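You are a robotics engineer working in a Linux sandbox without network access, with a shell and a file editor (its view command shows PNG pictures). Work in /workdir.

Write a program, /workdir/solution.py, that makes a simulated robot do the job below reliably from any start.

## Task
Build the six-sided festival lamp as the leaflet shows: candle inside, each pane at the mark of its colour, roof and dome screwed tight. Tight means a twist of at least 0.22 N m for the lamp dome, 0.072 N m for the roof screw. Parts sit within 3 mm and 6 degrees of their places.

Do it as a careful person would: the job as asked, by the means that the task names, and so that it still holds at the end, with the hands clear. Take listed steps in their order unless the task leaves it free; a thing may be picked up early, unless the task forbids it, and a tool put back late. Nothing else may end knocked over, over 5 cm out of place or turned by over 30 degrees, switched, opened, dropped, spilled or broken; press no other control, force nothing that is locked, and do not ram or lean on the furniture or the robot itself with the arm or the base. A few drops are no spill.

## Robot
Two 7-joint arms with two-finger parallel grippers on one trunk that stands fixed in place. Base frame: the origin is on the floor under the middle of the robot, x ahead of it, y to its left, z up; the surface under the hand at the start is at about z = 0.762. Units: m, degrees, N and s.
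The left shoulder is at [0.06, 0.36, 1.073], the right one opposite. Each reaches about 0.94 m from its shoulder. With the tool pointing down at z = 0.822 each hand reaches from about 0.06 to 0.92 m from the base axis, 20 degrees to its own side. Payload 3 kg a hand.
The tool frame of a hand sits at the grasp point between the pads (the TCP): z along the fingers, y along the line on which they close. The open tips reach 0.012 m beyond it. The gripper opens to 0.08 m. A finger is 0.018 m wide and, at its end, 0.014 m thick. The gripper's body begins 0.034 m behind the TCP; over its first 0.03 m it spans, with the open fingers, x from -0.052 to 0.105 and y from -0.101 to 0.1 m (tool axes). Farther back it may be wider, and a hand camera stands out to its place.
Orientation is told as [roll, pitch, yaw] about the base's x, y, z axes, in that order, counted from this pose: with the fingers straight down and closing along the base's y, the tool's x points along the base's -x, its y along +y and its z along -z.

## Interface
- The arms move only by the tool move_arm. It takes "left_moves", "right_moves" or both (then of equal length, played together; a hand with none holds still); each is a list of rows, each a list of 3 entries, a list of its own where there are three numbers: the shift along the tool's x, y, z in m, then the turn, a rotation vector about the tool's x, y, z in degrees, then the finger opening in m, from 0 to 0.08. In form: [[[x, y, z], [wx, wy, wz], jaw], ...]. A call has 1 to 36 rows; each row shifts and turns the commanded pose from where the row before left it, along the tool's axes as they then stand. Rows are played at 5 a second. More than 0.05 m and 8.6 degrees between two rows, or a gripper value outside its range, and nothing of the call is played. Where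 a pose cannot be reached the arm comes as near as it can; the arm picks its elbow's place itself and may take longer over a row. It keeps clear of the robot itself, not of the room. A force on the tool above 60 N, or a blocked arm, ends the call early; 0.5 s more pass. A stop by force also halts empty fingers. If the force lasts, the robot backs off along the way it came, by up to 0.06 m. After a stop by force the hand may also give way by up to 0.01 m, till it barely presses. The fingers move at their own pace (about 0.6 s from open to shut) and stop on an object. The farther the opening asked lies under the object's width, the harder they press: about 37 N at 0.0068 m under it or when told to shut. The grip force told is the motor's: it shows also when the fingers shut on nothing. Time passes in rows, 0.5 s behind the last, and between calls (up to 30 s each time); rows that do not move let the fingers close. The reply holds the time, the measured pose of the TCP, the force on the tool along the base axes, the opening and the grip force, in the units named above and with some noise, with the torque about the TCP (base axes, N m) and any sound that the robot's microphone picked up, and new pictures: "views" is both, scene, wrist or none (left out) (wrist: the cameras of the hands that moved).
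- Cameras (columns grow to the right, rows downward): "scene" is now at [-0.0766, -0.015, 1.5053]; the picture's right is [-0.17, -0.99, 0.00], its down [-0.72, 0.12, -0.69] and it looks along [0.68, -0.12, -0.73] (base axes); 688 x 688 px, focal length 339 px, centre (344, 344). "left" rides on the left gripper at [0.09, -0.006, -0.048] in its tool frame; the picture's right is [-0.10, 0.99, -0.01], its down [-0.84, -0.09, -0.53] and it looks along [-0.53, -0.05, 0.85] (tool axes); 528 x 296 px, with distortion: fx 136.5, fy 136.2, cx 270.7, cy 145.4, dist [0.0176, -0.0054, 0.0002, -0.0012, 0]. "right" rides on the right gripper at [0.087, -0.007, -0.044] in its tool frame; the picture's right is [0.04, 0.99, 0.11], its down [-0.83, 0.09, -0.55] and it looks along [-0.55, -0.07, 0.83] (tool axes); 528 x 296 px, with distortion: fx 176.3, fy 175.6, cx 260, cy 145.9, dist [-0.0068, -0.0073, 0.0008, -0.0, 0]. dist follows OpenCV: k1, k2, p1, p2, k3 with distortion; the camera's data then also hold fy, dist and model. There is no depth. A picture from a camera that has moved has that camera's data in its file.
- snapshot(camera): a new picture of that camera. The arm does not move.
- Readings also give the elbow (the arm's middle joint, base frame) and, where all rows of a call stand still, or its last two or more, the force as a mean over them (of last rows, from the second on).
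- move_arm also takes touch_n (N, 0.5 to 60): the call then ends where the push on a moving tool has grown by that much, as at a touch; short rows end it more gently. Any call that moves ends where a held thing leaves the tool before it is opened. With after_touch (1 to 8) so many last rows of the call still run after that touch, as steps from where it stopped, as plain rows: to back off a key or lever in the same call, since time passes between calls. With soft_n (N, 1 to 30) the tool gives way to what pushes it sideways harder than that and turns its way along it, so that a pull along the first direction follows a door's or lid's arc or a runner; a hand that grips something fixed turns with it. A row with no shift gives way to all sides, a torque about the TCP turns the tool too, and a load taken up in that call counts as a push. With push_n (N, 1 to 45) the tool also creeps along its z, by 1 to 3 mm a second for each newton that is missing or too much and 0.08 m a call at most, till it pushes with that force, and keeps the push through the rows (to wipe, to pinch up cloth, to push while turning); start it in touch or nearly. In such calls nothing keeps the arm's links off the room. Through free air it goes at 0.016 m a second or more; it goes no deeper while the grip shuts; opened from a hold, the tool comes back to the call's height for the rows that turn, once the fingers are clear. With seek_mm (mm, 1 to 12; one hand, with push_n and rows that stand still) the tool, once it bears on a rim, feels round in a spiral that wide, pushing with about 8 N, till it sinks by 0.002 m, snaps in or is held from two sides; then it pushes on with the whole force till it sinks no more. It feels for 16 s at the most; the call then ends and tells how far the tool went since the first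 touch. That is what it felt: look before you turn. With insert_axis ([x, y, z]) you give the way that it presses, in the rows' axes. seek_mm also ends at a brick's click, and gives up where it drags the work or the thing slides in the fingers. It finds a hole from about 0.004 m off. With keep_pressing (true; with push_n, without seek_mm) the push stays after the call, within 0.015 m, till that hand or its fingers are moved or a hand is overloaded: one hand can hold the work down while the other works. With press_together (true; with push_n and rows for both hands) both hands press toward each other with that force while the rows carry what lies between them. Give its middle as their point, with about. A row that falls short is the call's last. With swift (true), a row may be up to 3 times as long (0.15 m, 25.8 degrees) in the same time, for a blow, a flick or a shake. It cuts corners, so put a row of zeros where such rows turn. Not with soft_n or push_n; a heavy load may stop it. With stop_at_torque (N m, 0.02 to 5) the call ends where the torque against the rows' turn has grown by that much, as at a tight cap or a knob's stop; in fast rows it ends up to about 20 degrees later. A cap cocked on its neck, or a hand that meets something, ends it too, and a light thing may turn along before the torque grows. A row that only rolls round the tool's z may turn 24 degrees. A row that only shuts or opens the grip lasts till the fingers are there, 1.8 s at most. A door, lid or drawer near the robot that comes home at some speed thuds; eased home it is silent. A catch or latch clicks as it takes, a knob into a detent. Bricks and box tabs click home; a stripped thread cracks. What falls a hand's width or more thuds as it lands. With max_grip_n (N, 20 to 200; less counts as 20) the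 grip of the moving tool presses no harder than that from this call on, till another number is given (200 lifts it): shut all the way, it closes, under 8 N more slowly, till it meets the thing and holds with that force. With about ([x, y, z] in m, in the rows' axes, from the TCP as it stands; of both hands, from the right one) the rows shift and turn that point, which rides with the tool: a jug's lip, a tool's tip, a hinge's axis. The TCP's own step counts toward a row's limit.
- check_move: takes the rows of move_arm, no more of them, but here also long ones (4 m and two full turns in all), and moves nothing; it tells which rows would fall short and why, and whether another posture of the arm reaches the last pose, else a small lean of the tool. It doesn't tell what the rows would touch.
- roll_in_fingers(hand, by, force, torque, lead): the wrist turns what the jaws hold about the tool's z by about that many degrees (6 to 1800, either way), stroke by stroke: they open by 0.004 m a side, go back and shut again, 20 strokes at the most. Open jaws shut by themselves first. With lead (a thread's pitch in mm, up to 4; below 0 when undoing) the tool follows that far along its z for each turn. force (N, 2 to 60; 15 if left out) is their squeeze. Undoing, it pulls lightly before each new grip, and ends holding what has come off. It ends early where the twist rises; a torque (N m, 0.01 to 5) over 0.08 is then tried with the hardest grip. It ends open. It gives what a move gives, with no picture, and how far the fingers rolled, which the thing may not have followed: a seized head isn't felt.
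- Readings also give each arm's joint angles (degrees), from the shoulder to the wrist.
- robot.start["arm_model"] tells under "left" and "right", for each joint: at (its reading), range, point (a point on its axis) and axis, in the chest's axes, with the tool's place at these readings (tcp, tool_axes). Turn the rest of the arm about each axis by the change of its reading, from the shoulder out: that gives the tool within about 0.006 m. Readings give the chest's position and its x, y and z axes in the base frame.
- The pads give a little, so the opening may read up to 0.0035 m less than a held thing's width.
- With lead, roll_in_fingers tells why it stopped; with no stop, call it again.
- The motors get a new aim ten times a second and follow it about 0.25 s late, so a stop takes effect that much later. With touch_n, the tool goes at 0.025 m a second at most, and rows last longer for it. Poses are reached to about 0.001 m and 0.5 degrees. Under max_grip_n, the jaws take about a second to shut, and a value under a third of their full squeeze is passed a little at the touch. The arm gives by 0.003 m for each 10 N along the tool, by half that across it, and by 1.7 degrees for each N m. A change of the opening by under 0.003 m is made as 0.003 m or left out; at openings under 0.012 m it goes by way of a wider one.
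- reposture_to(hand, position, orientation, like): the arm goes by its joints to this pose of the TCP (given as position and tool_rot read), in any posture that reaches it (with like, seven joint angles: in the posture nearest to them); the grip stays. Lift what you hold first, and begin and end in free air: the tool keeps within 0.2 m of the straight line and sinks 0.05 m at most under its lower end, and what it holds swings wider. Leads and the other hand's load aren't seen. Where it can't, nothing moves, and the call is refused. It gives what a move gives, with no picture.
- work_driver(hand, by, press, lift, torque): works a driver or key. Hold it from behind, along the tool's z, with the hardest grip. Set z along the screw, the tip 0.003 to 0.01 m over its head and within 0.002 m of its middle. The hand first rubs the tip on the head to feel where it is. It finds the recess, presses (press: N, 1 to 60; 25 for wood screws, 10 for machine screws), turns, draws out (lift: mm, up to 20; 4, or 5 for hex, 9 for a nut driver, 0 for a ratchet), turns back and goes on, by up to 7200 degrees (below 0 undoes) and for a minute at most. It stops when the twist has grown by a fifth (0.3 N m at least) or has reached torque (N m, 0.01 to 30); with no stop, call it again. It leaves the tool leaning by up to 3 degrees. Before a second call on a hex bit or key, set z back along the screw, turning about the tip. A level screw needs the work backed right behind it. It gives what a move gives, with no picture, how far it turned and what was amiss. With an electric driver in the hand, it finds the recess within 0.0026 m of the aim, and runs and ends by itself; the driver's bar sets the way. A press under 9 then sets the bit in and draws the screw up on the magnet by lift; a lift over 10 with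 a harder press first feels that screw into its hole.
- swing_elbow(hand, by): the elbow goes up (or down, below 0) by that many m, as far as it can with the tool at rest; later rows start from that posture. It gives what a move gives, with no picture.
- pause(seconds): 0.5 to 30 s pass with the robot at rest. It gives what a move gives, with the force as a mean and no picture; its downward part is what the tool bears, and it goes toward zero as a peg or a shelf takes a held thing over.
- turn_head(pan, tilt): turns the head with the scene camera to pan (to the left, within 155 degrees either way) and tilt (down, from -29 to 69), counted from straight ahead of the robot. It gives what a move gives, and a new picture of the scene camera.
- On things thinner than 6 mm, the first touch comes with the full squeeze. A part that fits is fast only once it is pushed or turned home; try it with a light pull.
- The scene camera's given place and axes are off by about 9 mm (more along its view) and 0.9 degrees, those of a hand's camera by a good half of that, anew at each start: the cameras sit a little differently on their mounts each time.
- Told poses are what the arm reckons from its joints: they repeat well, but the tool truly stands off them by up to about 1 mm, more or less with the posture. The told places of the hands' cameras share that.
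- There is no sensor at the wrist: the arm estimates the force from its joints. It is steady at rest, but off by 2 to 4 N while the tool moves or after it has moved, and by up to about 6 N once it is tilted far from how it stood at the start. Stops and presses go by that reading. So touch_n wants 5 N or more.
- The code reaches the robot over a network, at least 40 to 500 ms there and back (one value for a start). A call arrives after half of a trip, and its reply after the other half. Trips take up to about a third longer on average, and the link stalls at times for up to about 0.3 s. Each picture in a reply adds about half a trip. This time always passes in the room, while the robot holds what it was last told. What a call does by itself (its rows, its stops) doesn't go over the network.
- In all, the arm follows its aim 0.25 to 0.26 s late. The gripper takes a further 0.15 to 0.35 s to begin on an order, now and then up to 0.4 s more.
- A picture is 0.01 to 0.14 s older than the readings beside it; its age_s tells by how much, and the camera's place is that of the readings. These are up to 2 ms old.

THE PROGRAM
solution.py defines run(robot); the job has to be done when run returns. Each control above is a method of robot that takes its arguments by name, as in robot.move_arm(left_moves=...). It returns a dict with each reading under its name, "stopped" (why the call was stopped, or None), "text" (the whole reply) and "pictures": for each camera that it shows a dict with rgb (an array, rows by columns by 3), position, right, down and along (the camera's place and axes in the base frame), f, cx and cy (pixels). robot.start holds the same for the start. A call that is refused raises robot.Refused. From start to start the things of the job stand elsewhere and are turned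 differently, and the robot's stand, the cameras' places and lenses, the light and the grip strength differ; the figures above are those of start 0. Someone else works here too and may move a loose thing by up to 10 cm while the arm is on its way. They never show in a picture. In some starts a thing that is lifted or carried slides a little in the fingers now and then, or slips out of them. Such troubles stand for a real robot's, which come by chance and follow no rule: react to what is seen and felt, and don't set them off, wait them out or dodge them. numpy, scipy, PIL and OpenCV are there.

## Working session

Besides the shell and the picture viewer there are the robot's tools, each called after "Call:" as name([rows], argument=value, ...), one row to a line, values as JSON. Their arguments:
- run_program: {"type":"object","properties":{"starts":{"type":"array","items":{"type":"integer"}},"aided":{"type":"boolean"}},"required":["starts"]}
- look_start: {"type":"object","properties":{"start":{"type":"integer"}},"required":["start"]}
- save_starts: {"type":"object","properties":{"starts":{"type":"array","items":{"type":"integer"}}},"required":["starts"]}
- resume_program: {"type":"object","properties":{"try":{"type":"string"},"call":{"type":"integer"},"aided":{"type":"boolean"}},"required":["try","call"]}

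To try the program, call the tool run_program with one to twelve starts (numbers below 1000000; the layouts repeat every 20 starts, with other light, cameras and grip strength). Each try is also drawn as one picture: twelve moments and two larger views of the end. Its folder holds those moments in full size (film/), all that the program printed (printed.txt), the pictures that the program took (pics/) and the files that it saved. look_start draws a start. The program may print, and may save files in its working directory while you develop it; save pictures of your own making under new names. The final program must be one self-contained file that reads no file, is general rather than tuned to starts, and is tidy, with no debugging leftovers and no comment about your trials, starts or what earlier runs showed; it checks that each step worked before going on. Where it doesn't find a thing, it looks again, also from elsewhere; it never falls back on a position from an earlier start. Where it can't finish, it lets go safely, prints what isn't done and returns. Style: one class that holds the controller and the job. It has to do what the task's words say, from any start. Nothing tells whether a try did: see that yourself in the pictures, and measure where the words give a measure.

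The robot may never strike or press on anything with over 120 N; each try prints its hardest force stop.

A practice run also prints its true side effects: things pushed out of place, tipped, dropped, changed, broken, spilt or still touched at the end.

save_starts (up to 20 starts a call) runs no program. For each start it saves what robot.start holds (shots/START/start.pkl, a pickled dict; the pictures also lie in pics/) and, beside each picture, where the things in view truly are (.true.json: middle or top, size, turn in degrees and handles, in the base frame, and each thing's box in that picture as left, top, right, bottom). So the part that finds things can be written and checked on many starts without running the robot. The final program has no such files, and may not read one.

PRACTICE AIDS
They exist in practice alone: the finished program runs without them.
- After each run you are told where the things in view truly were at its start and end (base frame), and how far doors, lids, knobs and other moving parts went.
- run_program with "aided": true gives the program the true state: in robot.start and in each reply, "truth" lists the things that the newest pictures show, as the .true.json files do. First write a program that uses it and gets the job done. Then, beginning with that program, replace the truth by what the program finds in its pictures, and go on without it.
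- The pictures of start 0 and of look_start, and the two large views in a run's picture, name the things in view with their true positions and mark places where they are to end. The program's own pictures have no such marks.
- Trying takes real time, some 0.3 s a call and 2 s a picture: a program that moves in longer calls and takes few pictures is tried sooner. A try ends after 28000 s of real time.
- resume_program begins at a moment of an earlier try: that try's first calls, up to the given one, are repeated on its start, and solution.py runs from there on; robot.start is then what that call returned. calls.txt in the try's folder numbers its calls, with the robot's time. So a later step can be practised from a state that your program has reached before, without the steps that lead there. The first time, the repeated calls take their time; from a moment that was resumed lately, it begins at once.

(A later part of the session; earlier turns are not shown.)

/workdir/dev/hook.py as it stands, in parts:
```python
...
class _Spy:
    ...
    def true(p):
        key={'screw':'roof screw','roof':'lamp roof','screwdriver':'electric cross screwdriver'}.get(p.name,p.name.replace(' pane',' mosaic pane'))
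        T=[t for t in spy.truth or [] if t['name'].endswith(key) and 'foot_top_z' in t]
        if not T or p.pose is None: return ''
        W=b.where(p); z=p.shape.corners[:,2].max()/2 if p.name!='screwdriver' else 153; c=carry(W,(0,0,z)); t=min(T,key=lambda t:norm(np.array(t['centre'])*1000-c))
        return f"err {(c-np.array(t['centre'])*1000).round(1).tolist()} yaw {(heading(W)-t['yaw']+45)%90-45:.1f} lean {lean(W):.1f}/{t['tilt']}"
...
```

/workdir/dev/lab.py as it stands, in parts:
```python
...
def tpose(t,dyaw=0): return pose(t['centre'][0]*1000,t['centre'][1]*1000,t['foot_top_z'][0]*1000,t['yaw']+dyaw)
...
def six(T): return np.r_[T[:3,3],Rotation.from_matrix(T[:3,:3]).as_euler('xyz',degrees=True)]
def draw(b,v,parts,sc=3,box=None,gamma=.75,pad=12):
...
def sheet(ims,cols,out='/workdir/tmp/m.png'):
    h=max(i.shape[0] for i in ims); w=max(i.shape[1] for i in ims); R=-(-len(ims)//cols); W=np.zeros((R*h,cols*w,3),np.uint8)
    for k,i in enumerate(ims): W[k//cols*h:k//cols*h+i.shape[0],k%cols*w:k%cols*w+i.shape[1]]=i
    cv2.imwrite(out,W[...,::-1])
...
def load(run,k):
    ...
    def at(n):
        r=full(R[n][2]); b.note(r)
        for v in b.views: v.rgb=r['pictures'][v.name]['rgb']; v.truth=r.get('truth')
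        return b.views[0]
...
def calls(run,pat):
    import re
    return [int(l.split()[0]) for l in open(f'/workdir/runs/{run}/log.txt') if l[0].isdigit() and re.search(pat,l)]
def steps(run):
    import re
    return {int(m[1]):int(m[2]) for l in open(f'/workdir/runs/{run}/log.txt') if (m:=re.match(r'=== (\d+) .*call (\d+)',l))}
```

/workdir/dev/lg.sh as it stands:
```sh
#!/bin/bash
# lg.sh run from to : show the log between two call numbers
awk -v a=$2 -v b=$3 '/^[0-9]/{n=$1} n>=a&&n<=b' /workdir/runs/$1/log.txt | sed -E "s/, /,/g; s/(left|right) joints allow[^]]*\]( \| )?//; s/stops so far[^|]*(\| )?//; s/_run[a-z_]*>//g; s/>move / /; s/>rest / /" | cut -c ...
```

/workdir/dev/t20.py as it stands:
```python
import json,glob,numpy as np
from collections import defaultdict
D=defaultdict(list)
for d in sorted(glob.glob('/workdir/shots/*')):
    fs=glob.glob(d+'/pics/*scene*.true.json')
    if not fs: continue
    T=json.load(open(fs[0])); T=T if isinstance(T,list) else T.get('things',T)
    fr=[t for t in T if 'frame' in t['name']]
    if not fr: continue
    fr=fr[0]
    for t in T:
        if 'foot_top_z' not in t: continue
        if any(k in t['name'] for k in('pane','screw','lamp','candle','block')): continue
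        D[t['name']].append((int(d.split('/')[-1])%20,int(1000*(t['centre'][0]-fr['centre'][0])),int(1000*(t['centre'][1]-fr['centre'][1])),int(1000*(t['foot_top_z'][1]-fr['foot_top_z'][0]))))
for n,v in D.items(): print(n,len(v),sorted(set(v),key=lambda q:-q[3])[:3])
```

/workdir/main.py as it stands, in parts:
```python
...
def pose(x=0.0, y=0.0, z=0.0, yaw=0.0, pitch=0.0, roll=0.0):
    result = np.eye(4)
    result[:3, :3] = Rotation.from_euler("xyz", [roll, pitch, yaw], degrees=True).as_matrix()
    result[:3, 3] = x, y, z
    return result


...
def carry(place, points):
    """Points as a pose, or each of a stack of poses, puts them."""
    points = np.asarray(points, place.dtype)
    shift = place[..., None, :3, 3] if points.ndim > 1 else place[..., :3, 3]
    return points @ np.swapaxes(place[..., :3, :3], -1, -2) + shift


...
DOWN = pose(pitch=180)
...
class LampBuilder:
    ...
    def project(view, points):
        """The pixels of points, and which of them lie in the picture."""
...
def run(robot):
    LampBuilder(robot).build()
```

```bash
cd /workdir && sed -i "s/    fr=\[t for t in T if t\['name'\].endswith('frame')\]\[0\]/    fr=[t for t in T if 'frame' in t['name']]\n    if not fr: continue\n    fr=fr[0]/" dev/t20.py && python dev/t20.py | cut -c1-130 | head -30
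```

```text
(no output)
```

```bash
cd /workdir && dev/lg.sh 028_start15 232 252 230; ls shots | head -3; ls shots/100 shots/100/pics; head -c 400 shots/100/pics/*scene*.true.json
```

```text
232 t422 r fit_roof>pick>settle [375.3,-300.0,779.4] [-0.1,0.0,79.2] F [0.5,-0.6,1.9] Mz 0.05 w39.9  
233 t425 r fit_roof>pick [375.5,-299.6,748.5] [0.0,0.0,79.6] F [0.8,0.0,1.2] Mz 0.03 w39.9  
234 t427 r fit_roof>pick>grip [375.4,-299.6,748.6] [0.0,0.0,79.6] F [0.5,-1.1,1.0] Mz -0.02 w15.2  
235 t429 r fit_roof>pick>lift [375.3,-299.3,823.2] [0.0,0.1,79.6] F [0.6,-1.6,-1.1] Mz -0.12 w15.2  
237 t434 r approach>picture_beside>picture_from>travel [444.2,19.7,911.3] [0.0,0.4,-69.3] F [0.5,-2.4,-1.1] Mz -0.05 w15.2  
238 t435 r approach>picture_beside>picture_from>picture [444.0,19.7,911.3] [0.0,0.3,-69.3] F [0.6,-2.1,-1.2] Mz -0.06 w15.2 PIC 
239 t437 r fit_roof>aim>approach>travel [475.5,31.9,895.1] [-0.3,-0.1,-69.3] F [-0.1,-0.7,-0.7] Mz 0.14 w15.2  
240 t438 r fit_roof>aim>approach>picture [475.3,32.0,895.4] [-0.3,-0.1,-69.3] F [-0.1,-0.5,-0.8] Mz 0.14 w15.2 PIC 
    search roof HELD True [0.7] [0.7,0.33,0.26,0.24] [0.8,0.1,26.4,-179.8,-0.1,105.2] err [-0.9,0.7,0.5] yaw 0.5 lean 0.3/0 0.4s
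    search frame  True [0.63] [0.72,0.42,0.28,0.23] [476.2,32.1,724.4,-0.0,-0.0,6.4] err [0.2,1.1,-0.6] yaw 0.4 lean 0.0/0 0.5s
241 t440 r fit_roof>lower>bring>settle [476.0,32.0,877.6] [0.2,-0.4,-68.8] F [-0.3,-0.6,-0.2] Mz 0.09 w15.2  
242 t441 r fit_roof>lower>bring>settle [476.2,30.8,878.1] [0.2,-0.3,-68.8] F [0.1,-0.1,-0.6] Mz -0.02 w15.2  
243 t442 r fit_roof>lower>bring>settle [476.1,32.1,878.0] [0.1,-0.3,-68.3] F [0.5,-0.5,-0.2] Mz -0.07 w15.2  
244 t443 r fit_roof>lower>bring>settle [476.8,30.8,877.1] [0.1,-0.3,-68.3] F [-1.2,-1.4,-0.7] Mz -0.04 w15.2  
245 t446 r fit_roof>lower>lift [476.2,31.5,867.2] [0.1,-0.2,-68.3] F [-0.9,-0.2,-0.3] Mz -0.03 w15.2  stopped in row 11 (right hand): TOUCH
246 t447 r fit_roof>let_go>grip [476.2,31.5,867.2] [0.1,-0.2,-68.3] F [-0.7,-0.5,1.0] Mz -0.01 w40.3  
247 t448 r fit_roof>let_go>lift [476.2,31.1,910.0] [0.1,-0.3,-68.2] F [1.5,-0.5,0.9] Mz -0.17 w40.3  
248 t450 r confirm>picture_beside>picture_from>travel [443.5,18.3,924.2] [0.2,-0.1,-68.3] F [0.0,-0.4,0.9] Mz 0.15 w40.3  
249 t451 r confirm>picture_beside>picture_from>picture [443.6,18.2,924.2] [0.2,-0.1,-68.3] F [0.1,-0.5,1.0] Mz 0.17 w40.3 PIC 
    checked ['roof','0.859375','0.8461538461538461']
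=== 10 starting screw 1 (call 249)
250 t454 r hunt>look_around>picture_from>travel [348.2,-139.1,842.6] [0.0,-0.1,0.0] F [-0.1,0.2,1.4] Mz 0.04 w40.3  
251 t455 r hunt>look_around>picture_from>picture [348.4,-138.9,842.9] [0.0,-0.2,-0.1] F [0.6,-0.7,1.0] Mz 0.01 w40.3 PIC 
252 t458 r hunt>look_around>picture_from>travel [360.6,-126.6,822.8] [0.3,0.1,80.0] F [0.6,0.4,1.5] Mz 0.05 w40.3  
0
1
10
shots/100:
pics
start.pkl

shots/100/pics:
000_left.json
000_left.png
000_left.true.json
000_right.json
000_right.png
000_right.true.json
000_scene.json
000_scene.png
000_scene.true.json
{"time_s": 0.0, "things": [{"name": "blue mosaic pane", "centre": [0.657, 0.068, 0.824], "size": [0.051, 0.004, 0.104], "yaw": -79.0, "tilt": 0, "foot_top_z": [0.772, 0.876], "box": [230, 268, 256, 299]}, {"name": "red mosaic pane", "centre": [0.497, 0.047, 0.824], "size": [0.051, 0.004, 0.104], "yaw": 12.0, "tilt": 0, "foot_top_z": [0.772, 0.876], "box": [250, 304, 266, 341]}, {"name": "yellow mo
```

```bash
cd /workdir && dev/lg.sh 028_start15 255 290 230 | grep -v travel; grep -c . runs/028_start15/log.txt; grep '!!!' runs/028_start15/log.txt | cut -c1-200
```

```text
255 t464 r hunt>look_around>picture_from>picture [348.6,-114.5,842.5] [-0.1,0.1,160.1] F [0.8,-1.4,1.6] Mz -0.02 w40.3 PIC 
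    search screw  True  [0.7,0.7,0.69,0.69] [347.4,-142.0,734.4,0.0,0.0,5.8] err [-0.6,0.0,0.9] yaw -0.2 lean 0.0/0 1.2s
258 t471 r approach>picture_beside>picture_from>picture [368.1,-170.1,786.3] [0.0,0.0,35.7] F [0.5,-1.1,1.9] Mz 0.03 w18.2 PIC 
260 t473 r start_screw>pick>approach>picture [347.4,-142.0,771.2] [0.0,0.0,35.7] F [0.6,-0.1,1.6] Mz 0.15 w18.2 PIC 
    search screw  True [0.74] [0.75,0.74,0.48,0.41] [347.4,-142.2,734.1,0.0,0.0,5.8] err [-0.6,-0.2,0.6] yaw -0.2 lean 0.0/0 0.6s
261 t475 r start_screw>pick>settle [347.2,-142.0,765.5] [0.0,0.0,36.2] F [-0.1,-1.1,1.3] Mz 0.1 w18.2  
262 t478 r start_screw>pick [347.5,-142.7,754.9] [0.0,0.0,35.7] F [0.0,-0.8,1.9] Mz -0.09 w18.2  stopped in row 11 (right hand): TOUCH
263 t479 r start_screw>pick>lift [347.4,-142.6,755.7] [0.0,0.0,35.7] F [-0.1,-0.4,1.3] Mz -0.21 w18.2  
264 t481 r start_screw>pick>grip [347.6,-142.7,755.5] [0.0,0.0,35.7] F [0.3,-0.7,0.5] Mz -0.16 w7.6  
265 t483 r start_screw>pick>lift [347.4,-142.3,830.2] [0.0,0.0,35.7] F [0.3,-0.4,0.7] Mz -0.23 w7.6  
268 t487 r approach>picture_beside>picture_from>picture [490.0,69.6,903.3] [0.1,0.0,36.1] F [-0.7,0.0,1.5] Mz -0.04 w7.6 PIC 
270 t489 r start_screw>aim>approach>picture [468.8,97.9,889.2] [-0.2,0.4,36.6] F [1.5,-0.3,1.2] Mz -0.03 w7.2 PIC 
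    search screw HELD True [0.46] [0.58,0.55,0.27,0.21] [6.5,0.2,17.8,177.2,-5.0,-149.6] err [-6.0,-2.5,3.9] yaw -0.6 lean 6.1/1 0.3s
    search roof  True [0.8] [0.8,0.19,0.18,0.17] [476.4,31.8,840.2,-0.0,0.0,6.4] err [-0.6,0.8,-0.3] yaw 0.4 lean 0.0/0 0.5s
271 t491 r start_screw>lower>bring>settle [472.7,99.7,872.8] [-0.3,-5.9,36.6] F [-0.6,-0.2,2.1] Mz 0.02 w7.2  
272 t493 r start_screw>lower>lift [472.6,99.9,872.5] [-0.4,-5.8,36.7] F [-0.2,-0.4,1.5] Mz -0.03 w7.2  stopped in row 3 (right hand): TOUCH
273 t494 r start_screw>lower>lift [472.9,99.4,874.9] [-0.4,-5.9,36.7] F [0.4,-0.8,1.0] Mz -0.18 w7.2  
274 t495 r start_screw>lower>bring>settle [473.7,101.2,874.8] [0.1,-5.9,36.7] F [0.3,0.1,1.2] Mz -0.06 w7.2  
275 t496 r start_screw>lower>bring>settle [473.6,99.7,874.9] [0.1,-5.9,36.6] F [0.7,-0.4,1.1] Mz -0.01 w7.2  
276 t497 r start_screw>lower>lift [473.6,99.9,872.6] [0.1,-5.8,36.6] F [1.4,-1.0,0.5] Mz 0.04 w7.2  stopped in row 6 (right hand): TOUCH
277 t498 r start_screw>lower>lift [473.6,100.0,874.8] [0.1,-5.9,36.6] F [-0.7,-0.1,1.0] Mz -0.09 w7.2  
278 t499 r start_screw>lower>bring>settle [473.6,100.0,874.8] [0.1,-5.9,36.6] F [-0.6,-0.2,1.2] Mz -0.09 w7.2  
279 t500 r start_screw>lower>bring>settle [472.8,101.0,875.1] [0.1,-5.9,36.7] F [1.1,-1.0,1.5] Mz -0.03 w7.2  
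280 t501 r start_screw>lower>bring>settle [472.9,101.0,875.1] [0.1,-5.9,36.6] F [1.0,-1.0,1.5] Mz -0.03 w7.2  
281 t502 r start_screw>lower>bring>settle [473.8,100.9,875.9] [0.1,-5.9,36.7] F [0.9,-0.8,1.4] Mz -0.02 w7.2  
282 t504 r start_screw>lower>lift [473.8,100.4,872.5] [-0.2,-5.5,36.7] F [-0.7,-0.5,1.4] Mz 0.04 w7.2  stopped in row 6 (right hand): TOUCH
283 t505 r start_screw>lower>lift [473.9,100.1,875.1] [-0.2,-5.5,36.7] F [0.4,-0.4,0.7] Mz -0.14 w7.2  
284 t506 r start_screw>lower>bring>settle [472.5,100.9,874.7] [0.1,-5.8,36.6] F [0.1,-0.8,1.9] Mz 0.08 w7.2  
285 t508 r start_screw>lower>lift [472.4,101.3,872.4] [0.1,-5.8,36.6] F [0.9,-0.6,3.6] Mz 0.15 w7.2  stopped in row 5 (right hand): TOUCH
286 t508 r start_screw>lower>lift [472.5,101.1,874.7] [0.1,-5.9,36.6] F [-0.2,-0.9,1.0] Mz 0.05 w7.2  
287 t509 r start_screw>lower>bring>settle [472.3,100.1,874.9] [-0.2,-5.5,36.7] F [-0.6,-0.5,1.2] Mz 0.13 w7.2  
288 t511 r start_screw>lower>lift [472.0,99.9,872.7] [-0.2,-5.5,36.7] F [0.1,-0.8,0.5] Mz 0.27 w7.2  stopped in row 5 (right hand): TOUCH
289 t512 r start_screw>lower>lift [472.0,99.8,874.6] [-0.2,-5.5,36.7] F [0.7,-0.2,1.1] Mz 0.16 w7.2  
290 t513 r start_screw>lower>bring>settle [472.1,99.6,875.4] [-0.2,-5.5,36.7] F [0.6,-0.4,1.6] Mz 0.04 w7.2  
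641
!!! Trouble with starting screw 1: the screw doesn't go into its place
!!! Trouble with starting screw 1: the screw doesn't go into its place
!!! Trouble with starting screw 1: the screw doesn't go into its place
!!! Trouble with starting screw 1: the screw doesn't go into its place
!!! Not done: starting screw 1, starting screw 2, tightening screw 1, tightening screw 2, putting the screwdriver back, the dome, tightening the dome
!!! sim 852s real 1405s
```

```bash
cd /workdir/dev && cat > t21.py <<'E'
from lab import *
b=load('028_start15',10); p=b.screws[0]; p.hand='right'; ims=[]
for n in(268,270):
    v=b.at(n); p.pose=inv(pose(z=21)@DOWN)
    u=b.project(v,carry(v.tool,np.array([[0.,0,12]])))[0][0].astype(int); bx=np.r_[u-28,u+28]
    ims.append(draw(b,v,[],7,bx)); ims.append(draw(b,v,[p],7,bx))
b=load('028_start1',6); p=b.panes[0]; p.hand='left'; im2=[]
for n in(194,196):
    v=b.at(n); p.pose=inv(pose(z=94)@DOWN)
    u=b.project(v,carry(v.tool,np.array([[0.,0,40]])))[0][0].astype(int); bx=np.array([u[0]-32,90,u[0]+32,270])
    im2.append(draw(b,v,[],3,bx)); im2.append(draw(b,v,[p],3,bx))
sheet(ims,4); sheet(im2,4,'/workdir/tmp/m2.png')
E
python t21.py
```

```text
(no output)
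```

View /workdir/tmp/m.png

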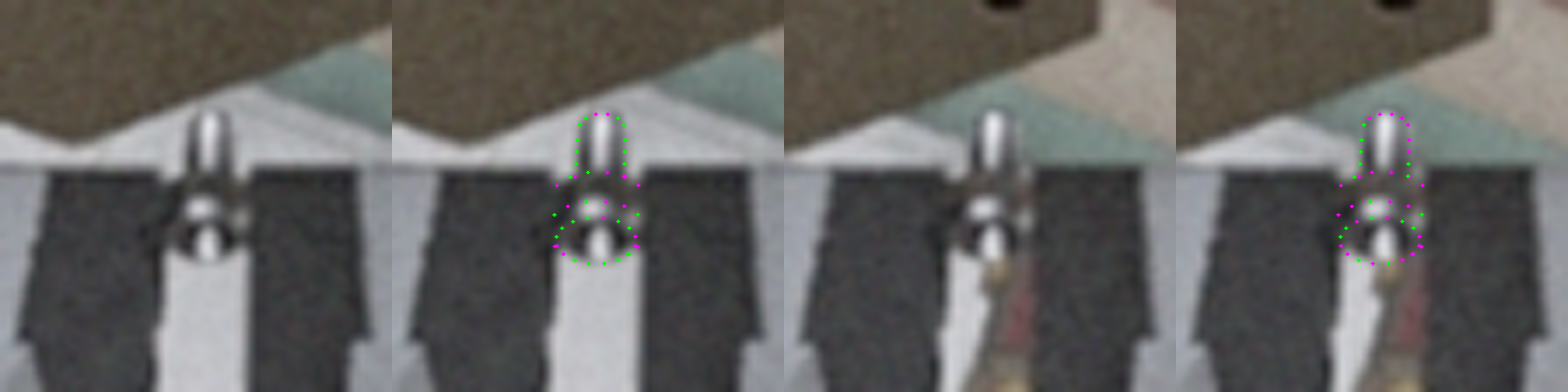

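View /workdir/tmp/m2.png

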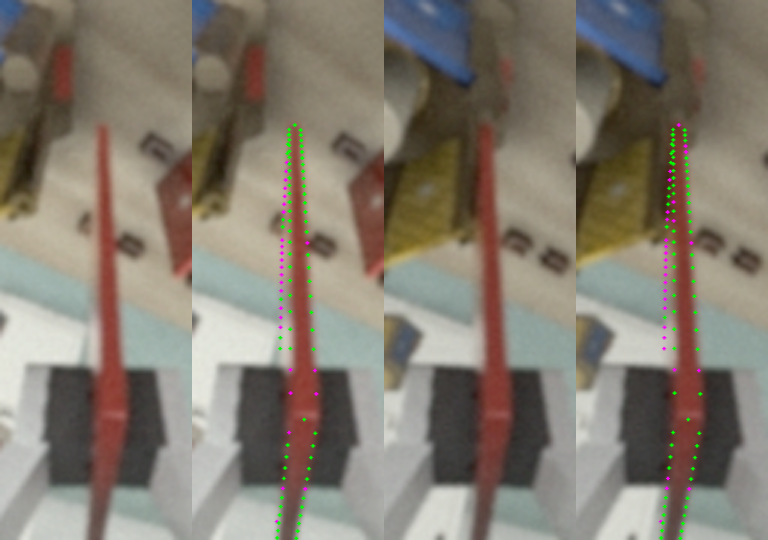

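```bash
cd /workdir; grep -h "HELD" runs/02[678]*/log.txt | grep -v pane | sed -E 's/, /,/g; s/^ +search //; s/ HELD True//; s/ [0-9.]+s$//' | sort | cut -c1-150
```

```text
candle [0.63] [0.57,0.57,0.41,0.38] [-1.4,-0.6,76.2,-179.2,0.7,-105.0] err [0.2,-0.5,-0.1] yaw -2.5 lean 1.0/0
candle [0.64] [-0.8,-1.0,75.4,-179.2,1.0,-105.5] err [0.2,-0.3,-0.4] yaw 9.7 lean 1.5/1
candle [0.65] [0.67,0.45,0.41,0.38] [-0.8,-0.4,76.0,-179.0,0.3,-90.0] err [-0.4,-0.4,-0.3] yaw 37.9 lean 1.1/0
candle [0.66] [0.63,0.61,0.48,0.4] [-1.1,0.2,76.2,-179.1,0.3,-105.5] err [-0.5,-0.6,-0.0] yaw 8.9 lean 1.0/0
candle [0.68] [-1.1,0.8,77.1,-179.0,-0.2,-105.6] err [0.5,-0.3,0.1] yaw -15.4 lean 1.1/1
candle [0.71] [-0.8,-0.1,76.3,-179.0,0.0,-90.0] err [-0.3,-0.7,-0.4] yaw -40.3 lean 1.0/0
candle [0.72] [0.63,0.62,0.58,0.36] [0.5,-0.1,75.5,-179.6,0.2,-89.8] err [-0.6,0.3,0.6] yaw 15.6 lean 0.6/1
candle [0.72] [0.72,0.72,0.61,0.44] [-1.3,-0.3,77.2,-179.1,0.5,-105.1] err [1.1,0.1,-0.3] yaw -0.8 lean 1.1/1
candle [0.76] [0.76,0.76,0.34,0.33] [-0.2,-0.0,76.1,-179.6,0.1,-104.2] err [-0.0,0.0,-0.1] yaw 17.1 lean 0.5/0
candle [0.76] [0.76,0.76,0.59,0.44] [-0.8,-0.5,76.9,-179.1,0.6,-105.6] err [-1.0,-0.4,0.5] yaw -34.4 lean 1.0/0
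candle [0.78] [-1.3,0.2,77.0,-179.1,0.1,-105.2] err [0.8,0.7,-0.2] yaw -0.7 lean 1.1/0
candle [0.81] [-0.5,-0.2,76.0,-179.3,0.4,-105.2] err [-0.2,0.2,0.0] yaw -8.3 lean 0.8/0
candle [0.82] [0.83,0.68,0.59,0.41] [-0.5,-0.0,76.1,-179.4,0.2,-105.3] err [0.3,-0.1,0.1] yaw -8.2 lean 0.6/0
dome [0.56] [0.6,-0.2,55.4,-179.9,-0.4,164.0] err [-0.9,0.1,1.5] yaw -15.6 lean 0.6/1
dome [0.63] [-0.1,0.6,55.2,178.6,-0.0,-73.0] err [-0.1,0.2,0.6] yaw 44.1 lean 1.4/0
roof [0.73] [0.73,0.49,0.31,0.3] [-0.2,0.1,24.7,179.9,-0.3,-90.3] err [-0.2,0.4,0.9] yaw 0.4 lean 0.4/0
roof [0.76] [0.3,0.2,24.2,-179.9,-0.0,165.3] err [-0.1,0.0,-0.1] yaw -0.5 lean 0.4/0
roof [0.7] [0.7,0.33,0.26,0.24] [0.8,0.1,26.4,-179.8,-0.1,105.2] err [-0.9,0.7,0.5] yaw 0.5 lean 0.3/0
roof [0.82] [-0.4,-0.1,25.3,179.9,0.2,-180.0] err [0.5,-0.1,0.5] yaw 0.4 lean 0.2/0
screw HELD False [0.36,0.35,0.34,0.32] [-3.0,0.0,18.8,180.0,0.0,180.0] err [0.4,1.0,1.6] yaw -31.4 lean 0.1/0
screw HELD False [0.36] [-3.0,0.0,18.8,180.0,0.0,180.0] err [0.4,1.0,1.6] yaw -31.4 lean 0.1/0
screw [0.43] [0.49,0.49,0.48,0.47] [-10.7,-0.1,20.9,179.9,-4.8,-179.9] err [1.9,2.7,-1.2] yaw 24.9 lean 4.5/0
screw [0.46] [0.58,0.55,0.27,0.21] [6.5,0.2,17.8,177.2,-5.0,-149.6] err [-6.0,-2.5,3.9] yaw -0.6 lean 6.1/1
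screw [0.48] [-5.4,-0.2,19.5,180.0,-0.6,-179.8] err [-0.5,-0.6,0.4] yaw -39.0 lean 0.4/1
screw [0.55] [0.57,0.53,0.42,0.35] [6.0,0.4,18.1,177.3,-4.8,-149.4] err [-3.3,-5.1,3.5] yaw -1.5 lean 0.2/4
screw [0.57] [0.59,0.58,0.58,0.56] [4.8,0.4,18.8,177.6,-4.2,-149.5] err [-3.4,-3.7,3.0] yaw -2.2 lean 0.1/3
screw [0.58] [-0.3,0.1,22.0,179.6,0.0,-89.9] err [-0.2,0.1,0.2] yaw -25.5 lean 0.6/1
screw [0.58] [0.55,0.53,0.34,0.24] [5.4,0.4,18.4,177.5,-4.3,-149.5] err [-3.5,-4.3,2.9] yaw -1.8 lean 0.6/4
screw [0.63] [-0.0,0.1,22.1,179.1,0.5,-59.9] err [0.3,-0.1,0.4] yaw 22.3 lean 0.9/0
screwdriver [0.65] [1.0,1.0,197.4,-180.0,-0.2,-90.4] err [-0.3,-0.4,1.2] yaw 0.3 lean 0.2/1
screwdriver [0.66] [1.4,1.6,197.6,179.8,-0.4,-90.1] err [-0.5,0.6,1.3] yaw -0.3 lean 0.5/0
screwdriver [0.68] [0.9,1.1,197.5,-179.9,-0.3,-90.2] err [0.1,0.9,0.2] yaw 0.3 lean 0.4/0
screwdriver [0.76] [2.9,-0.2,197.8,-179.2,-0.0,90.2] err [0.2,0.7,-0.2] yaw -0.5 lean 0.4/1
screwdriver [0.76] [3.2,-0.2,197.8,-179.1,-0.1,90.2] err [0.7,-0.0,-0.0] yaw 0.1 lean 0.2/0
screwdriver [0.79] [2.6,-0.2,197.7,-179.3,-0.1,90.1] err [-0.1,1.0,0.5] yaw -0.3 lean 0.3/1
```

```bash
cd /workdir && sed -i "s/T=json.load(open(fs\[0\])); T=.*/T=json.load(open(fs[0]))['things']/; s/'frame' in t\['name'\]/t['name'].endswith('frame') or 'lamp base' in t['name']/" dev/t20.py; python - <<'E'
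import json
T=json.load(open('/workdir/shots/100/pics/000_scene.true.json'))['things']; print([t['name'] for t in T])
E
```

```text
['blue mosaic pane', 'red mosaic pane', 'yellow mosaic pane', 'blue mosaic pane', 'red mosaic pane', 'yellow mosaic pane', 'battery candle', 'lamp roof', 'roof screw', 'roof screw', 'lamp dome', 'electric cross screwdriver', 'way bar (green end pushed in: it drives in; red: o', 'electric cross screwdriver shaft', 'lamp frame', 'tool block']
```

```bash
cd /workdir && python - <<'E'
import cv2,numpy as np
ims=[cv2.resize(cv2.imread(f'shots/{100+i}/pics/000_scene.png')[90:470],None,fx=.52,fy=.52,interpolation=cv2.INTER_AREA) for i in range(20)]
cv2.imwrite('tmp/m.png',np.vstack([np.hstack(ims[r*4:r*4+4]) for r in range(5)]))
E
```

```text
(no output)
```

View /workdir/tmp/m.png

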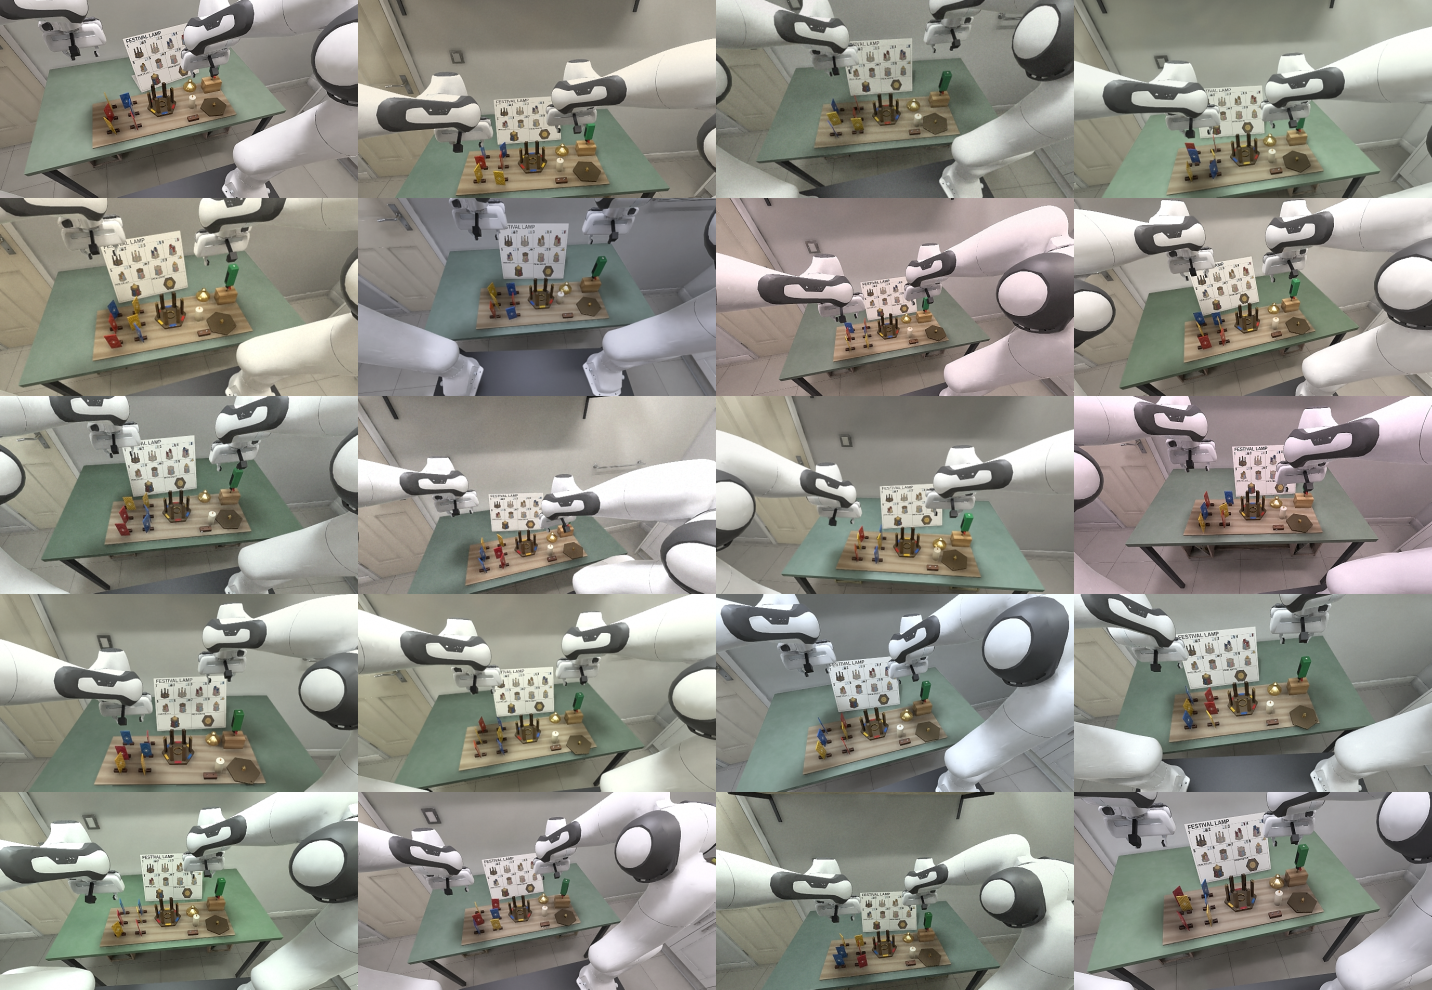

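```bash
cd /workdir; grep -n "=== 1[01]" runs/028_start11/log.txt; dev/lg.sh 028_start11 250 500 250 | grep -E "search|!!!|===|short|reach" | head -24; python - <<'E'
import pickle,numpy as np
R=pickle.load(open('/workdir/runs/028_start11/rec.pkl','rb')); last=None
for n,(a,k,r) in enumerate(R):
    if r and r.get('truth'):
        s=[(np.round(np.array(t['centre'])*1000).astype(int).tolist(),t['tilt']) for t in r['truth'] if t['name']=='roof screw']
        if s!=last and n>240 and len(s)==2: print(n,s); last=s
E
```

```text
300:=== 10 starting screw 1 (call 256)
369:=== 11 starting screw 2 (call 322)
=== 10 starting screw 1 (call 256)
    search screw  True  [0.51,0.51,0.28,0.28] [471.6,-215.5,813.4,-0.0,0.0,-6.1]  1.0s
    search screw  True [0.66] [0.65,0.64,0.41,0.32] [470.8,-215.6,813.7,0.0,0.0,-6.1] err [-0.2,0.4,1.2] yaw 24.9 lean 0.0/0 0.6s
    search screw HELD True [0.43] [0.49,0.49,0.48,0.47] [-10.7,-0.1,20.9,179.9,-4.8,-179.9] err [1.9,2.7,-1.2] yaw 24.9 lean 4.5/0 0.3s
    search roof  True [0.75] [0.75,0.19,0.19,0.18] [648.1,-99.5,929.2,0.1,0.1,-6.8] err [0.2,0.5,0.7] yaw 0.2 lean 0.1/0 0.5s
=== 11 starting screw 2 (call 322)
    search screw  False  [0.29,0.29,0.24,0.22] None  1.0s
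    search screw  False  [0.24,0.22,0.21,0.19] None  0.9s
    search screw  False  [0.3,0.29,0.24,0.23] None  1.0s
    search screw  False  [0.26,0.26,0.25,0.21] None  0.8s
    search screw  False  [0.37,0.35,0.27,0.26] None  0.7s
    search screw  False  [0.29,0.28,0.28,0.28] None  0.9s
    search screw  False  [0.36,0.34,0.25,0.24] None  0.7s
365 t730 r hunt>look_around>picture_from>travel [608.4,138.4,965.7] [0.3,0.3,54.6] F [1.2,-0.8,0.9] Mz 0.04 w17.7  right hand out of reach,approached as far as the arm can: row 15 (row 15: the arm would meet the other arm; short by 0.01 m and 7.0 deg
!!! Trouble with starting screw 2: the right hand doesn't get there
    search screw  False  [0.29,0.29,0.24,0.24] None  0.9s
    search screw  False  [0.23,0.23,0.22,0.22] None  0.9s
    search screw  False  [0.38,0.38,0.34,0.32] None  1.0s
    search screw  False  [0.24,0.24,0.23,0.22] None  0.7s
    search screw  False  [0.29,0.28,0.26,0.23] None  0.8s
    search screw  False  [0.24,0.24,0.24,0.23] None  0.8s
    search screw  False  [0.33,0.32,0.3,0.25] None  0.7s
408 t848 r hunt>look_around>picture_from>travel [608.2,137.0,965.5] [0.1,-0.1,54.8] F [1.0,0.3,0.2] Mz 0.05 w17.7  right hand out of reach,approached as far as the arm can: row 15 (row 15: the arm would meet the other arm; short by 0.011 m and 7.0 de
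!!! Trouble with starting screw 2: the right hand doesn't get there
```

```bash
cd /workdir && python - <<'E'
import pickle,numpy as np
R=pickle.load(open('/workdir/runs/028_start11/rec.pkl','rb')); last=None
for n,(a,k,r) in enumerate(R[:335]):
    if r and r.get('truth'):
        s=[(np.round(np.array(t['centre'])*1000).astype(int).tolist(),t['tilt']) for t in r['truth'] if t['name']=='roof screw' and t['centre'][2]<.85]
        if s!=last and s: print(n,s); last=s
E
cd dev; cat > t22.py <<'E'
from lab import *
b=load('028_start11',11); ims=[]
for n in (258,260,262,324,326,328):
    v=b.at(n); ims.append(draw(b,v,[b.holder],1,np.array([0,0,528,296])))
print(six(b.holder.pose),six(b.board))
sheet(ims,3)
E
python t22.py
```

```text
0 [([471, -216, 819], 0)]
332 [([487, -245, 820], 5)]
[ 488.1  -229.14  814.16   -0.      0.     -6.23] [ 647.32 -100.46  813.59    0.1     0.13   -6.13]
```

View /workdir/tmp/m.png

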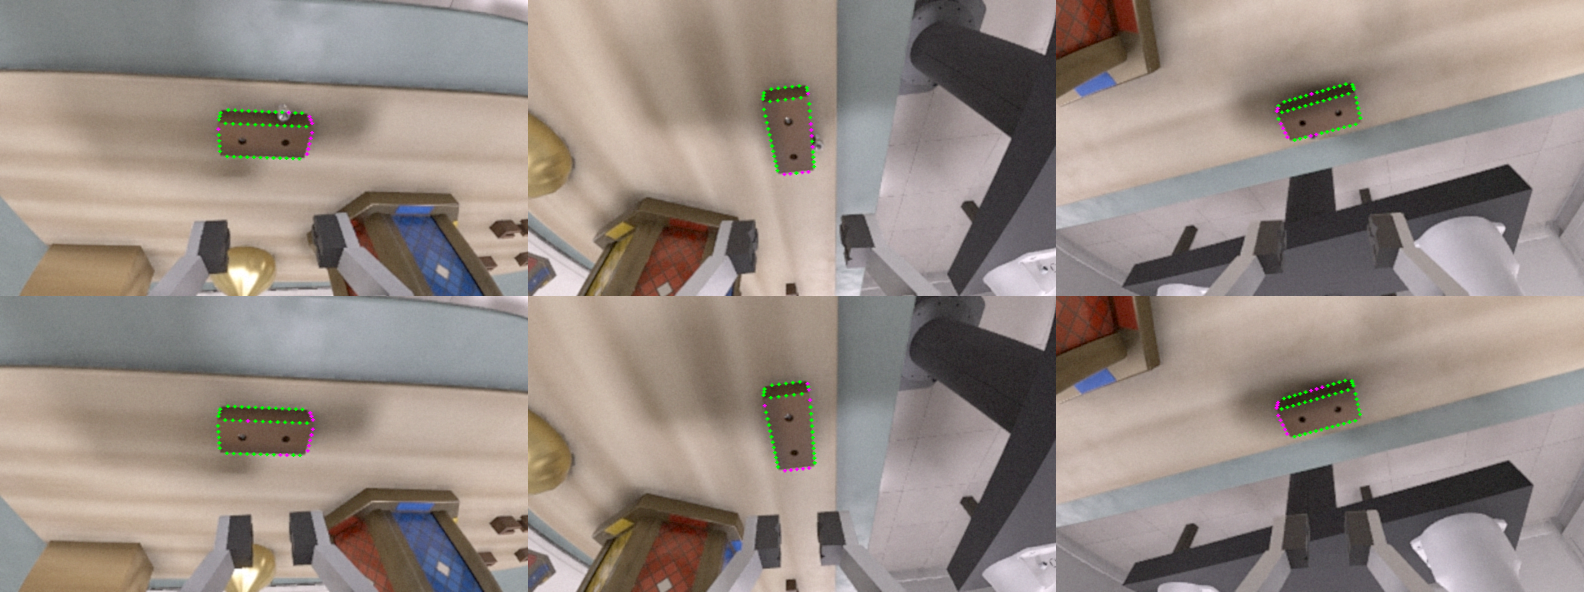

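```bash
cd /workdir; cat > dev/t23.py <<'E'
from lab import *
import json,re
from collections import defaultdict
S=defaultdict(list); F={}
def add(k,T):
    for t in T:
        if t['name']=='lamp frame': fr=tpose(t); break
    else: return
    for t in T:
        if t['name']=='roof screw':
            p=carry(inv(fr),np.array(t['centre'])*1000)
            if p[2]<40 and not any(norm(p-q[0])<5 for q in S[k]): S[k].append((p,t['tilt']))
for d in glob.glob('/workdir/shots/*'):
    add(int(d.split('/')[-1])%20,sum([json.load(open(f))['things'] for f in glob.glob(d+'/pics/*.true.json')],[]))
for d in glob.glob('/workdir/runs/02[678]*'):
    R=pickle.load(open(d+'/rec.pkl','rb')); add(int(d.split('start')[1])%20,[t for _,_,r in R if r and r.get('right_finger_force',0)<5 for t in r.get('truth',[])])
for k in range(20): print(k,[(p.round(0).astype(int).tolist(),t) for p,t in S[k]])
E
cd dev; python t23.py
```

```text
0 [([129, -145, 16], 0), ([159, -145, 16], 0)]
1 [([131, -144, 15], 0), ([161, -143, 15], 0)]
2 [([160, -145, 16], 0), ([130, -145, 16], 0)]
3 [([129, -145, 15], 0), ([159, -145, 15], 0)]
4 [([131, -144, 16], 0)]
5 [([129, -144, 15], 0), ([159, -144, 15], 0)]
6 [([110, -162, 7], 0), ([169, -168, 7], 0)]
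7 [([127, -175, 6], 0), ([154, -125, 6], 0)]
8 [([120, -165, 7], 0)]
9 [([131, -145, 15], 0), ([161, -144, 15], 0)]
10 [([129, -146, 15], 0), ([159, -146, 15], 0)]
11 [([133, -164, 6], 0), ([160, -145, 7], 5)]
12 []
13 [([129, -146, 15], 0), ([160, -146, 15], 0)]
14 [([130, -145, 15], 0), ([160, -144, 15], 0)]
15 [([159, -146, 15], 0), ([110, -159, 15], 5)]
16 []
17 [([142, -149, 6], 0), ([168, -152, 6], 0)]
18 [([124, -166, 6], 0)]
19 [([129, -146, 15], 0), ([159, -146, 15], 0)]
```

```bash
cd /workdir/dev; cat > t22.py <<'E'
from lab import *
for d in sorted(glob.glob('/workdir/runs/02[678]*')):
    S=pickle.load(open(d+'/state1.pkl','rb')); print(d[14:],six(inv(S['board'])@S['_parts'][6]['pose'])[[0,1,2,5]].round(0),end='; ')
ims=[]
for run in('028_start15','027_start17'):
    st=steps(run); k=10 if run[2]=='8' else 9; b=load(run,k)
    for n in [c for c in calls(run,'hunt.*PIC') if c>st[k]][:3]:
        v=b.at(n); u=b.project(v,b.holder.pose[None,:3,3]+[0,0,10])[0][0].astype(int); ims.append(draw(b,v,[],3,np.r_[u-[85,60],u+[85,60]]))
sheet(ims,3)
E
python t22.py
```

```text
026_start14 [-145. -145.    1.   -0.]; 027_start1 [-145. -145.    0.   -0.]; 027_start17 [-125. -158.    1.    2.]; 027_start6 [-146. -152.    0.   -0.]; 027_start9 [-145. -145.    1.   -0.]; 028_start0 [-144. -145.    0.   -0.]; 028_start1 [-144. -145.    1.   -0.]; 028_start11 [-145. -145.    0.   -0.]; 028_start15 [-144. -145.    1.  180.]; 028_start2 [-144. -145.    1.    1.]; 028_start6 [-145. -151.    1.   -0.]; 028_start7 [-144. -145.    0.  179.]; 028_start9 [-145. -145.    0.   -0.]; 
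```

View /workdir/tmp/m.png

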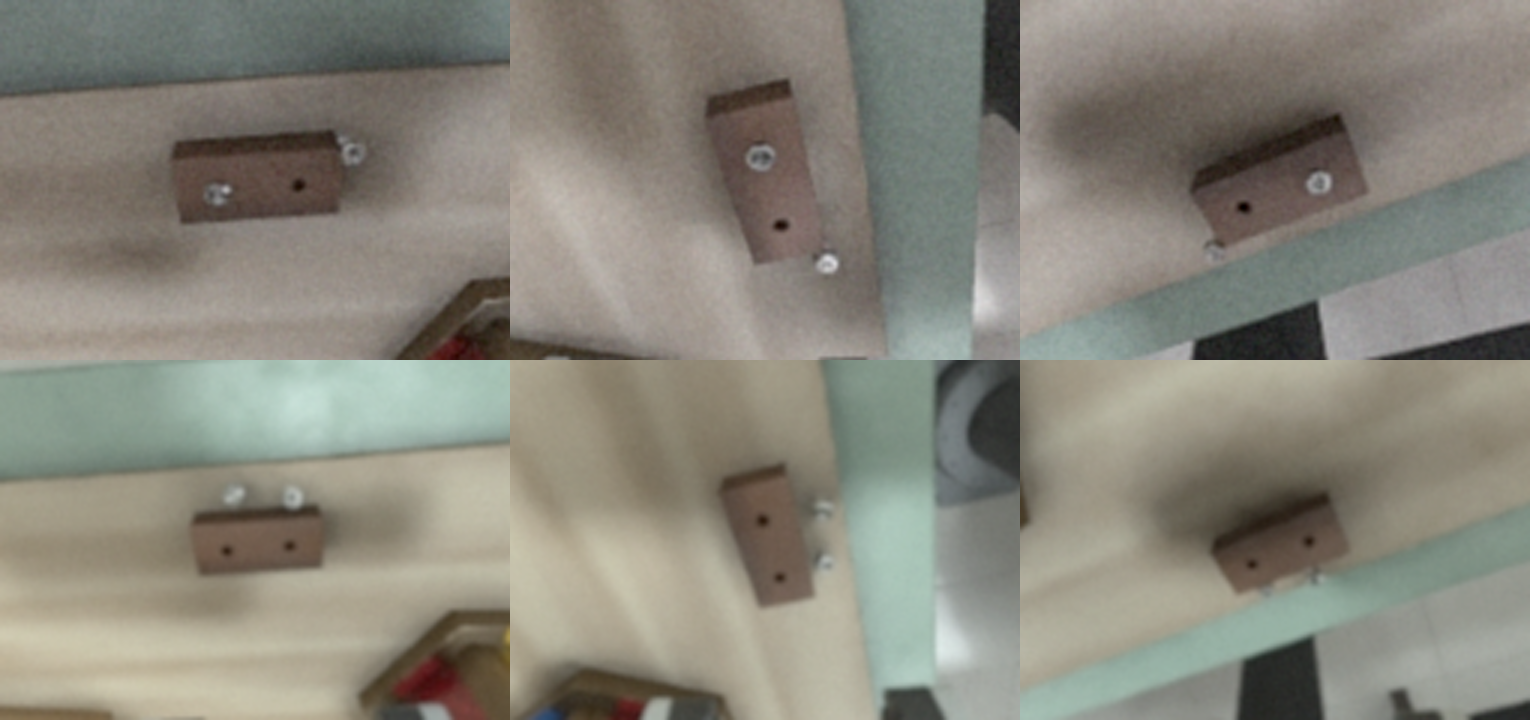

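```bash
cd /workdir; dev/lg.sh 028_start1 146 148 330; dev/lg.sh 028_start2 210 212 330; cd dev; cat > t22.py <<'E'
from lab import *
ims=[]
for run,n0 in(('028_start1',147),('028_start2',211)):
    st=steps(run); k=max(k for k in st if st[k]<n0); b=load(run,k)
    for n in (n0-1,n0,n0+2): print(run,n,[(t['centre'],t['yaw'],t['tilt']) for t in b.R[n][2]['truth'] if 'yellow' in t['name']])
    for n in [c for c in calls(run,'hunt.*PIC') if c>n0][:3]:
        v=b.at(n); ims.append(draw(b,v,[],1.5,np.r_[100,30,440,260]))
sheet(ims,3)
E
python t22.py
```

```text
146 t259 l fit_pane>pick>grip [561.5,237.8,840.8] [-0.3,0.4,-18.7] F [1.6,0.6,-1.7] Mz 0.13 w4.0  
147 t261 l fit_pane>pick>lift [560.9,238.2,890.8] [-0.3,0.3,-18.7] F [0.0,1.2,-1.4] Mz -0.16 w0.0  stopped in row 5 (left hand): the held thing left the tool; the commanded pose is now the measured one
!!! Trouble with the back left pane: the yellow pane slipped out of the fingers
148 t263 l hunt>look_around>picture_from>travel [457.9,233.9,1005.9] [0.1,0.0,-0.3] F [0.8,0.1,-0.7] Mz 0.0 w22.1  
210 t340 l fit_pane>pick>grip [421.1,85.7,891.0] [-0.2,0.4,-95.8] F [-0.3,0.4,1.3] Mz -0.03 w3.8  
211 t341 l fit_pane>pick>lift [421.1,85.7,943.6] [-0.1,0.4,-95.8] F [-1.0,-1.1,-1.6] Mz -0.14 w0.0  stopped in row 5 (left hand): the held thing left the tool; the commanded pose is now the measured one
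!!! Trouble with the back right pane: the yellow pane slipped out of the fingers
212 t345 l hunt>look_around>picture_from>travel [336.7,115.3,1070.1] [-0.1,-0.2,0.1] F [2.0,0.3,0.6] Mz 0.06 w22.0  
028_start1 146 [([0.625, -0.101, 0.814], 149.0, 0), ([0.561, 0.238, 0.798], 161.0, 1)]
028_start1 147 [([0.625, -0.101, 0.814], 149.0, 0), ([0.56, 0.237, 0.798], 162.0, 1)]
028_start1 149 [([0.625, -0.101, 0.814], 149.0, 0), ([0.56, 0.238, 0.798], 162.0, 0)]
028_start2 210 [([0.421, 0.085, 0.849], 84.0, 0), ([0.472, -0.033, 0.865], -156.0, 0)]
028_start2 211 [([0.455, 0.083, 0.833], 86.0, 48), ([0.472, -0.033, 0.865], -156.0, 0)]
028_start2 213 [([0.465, 0.082, 0.811], 86.0, 77), ([0.472, -0.033, 0.865], -156.0, 0)]
```

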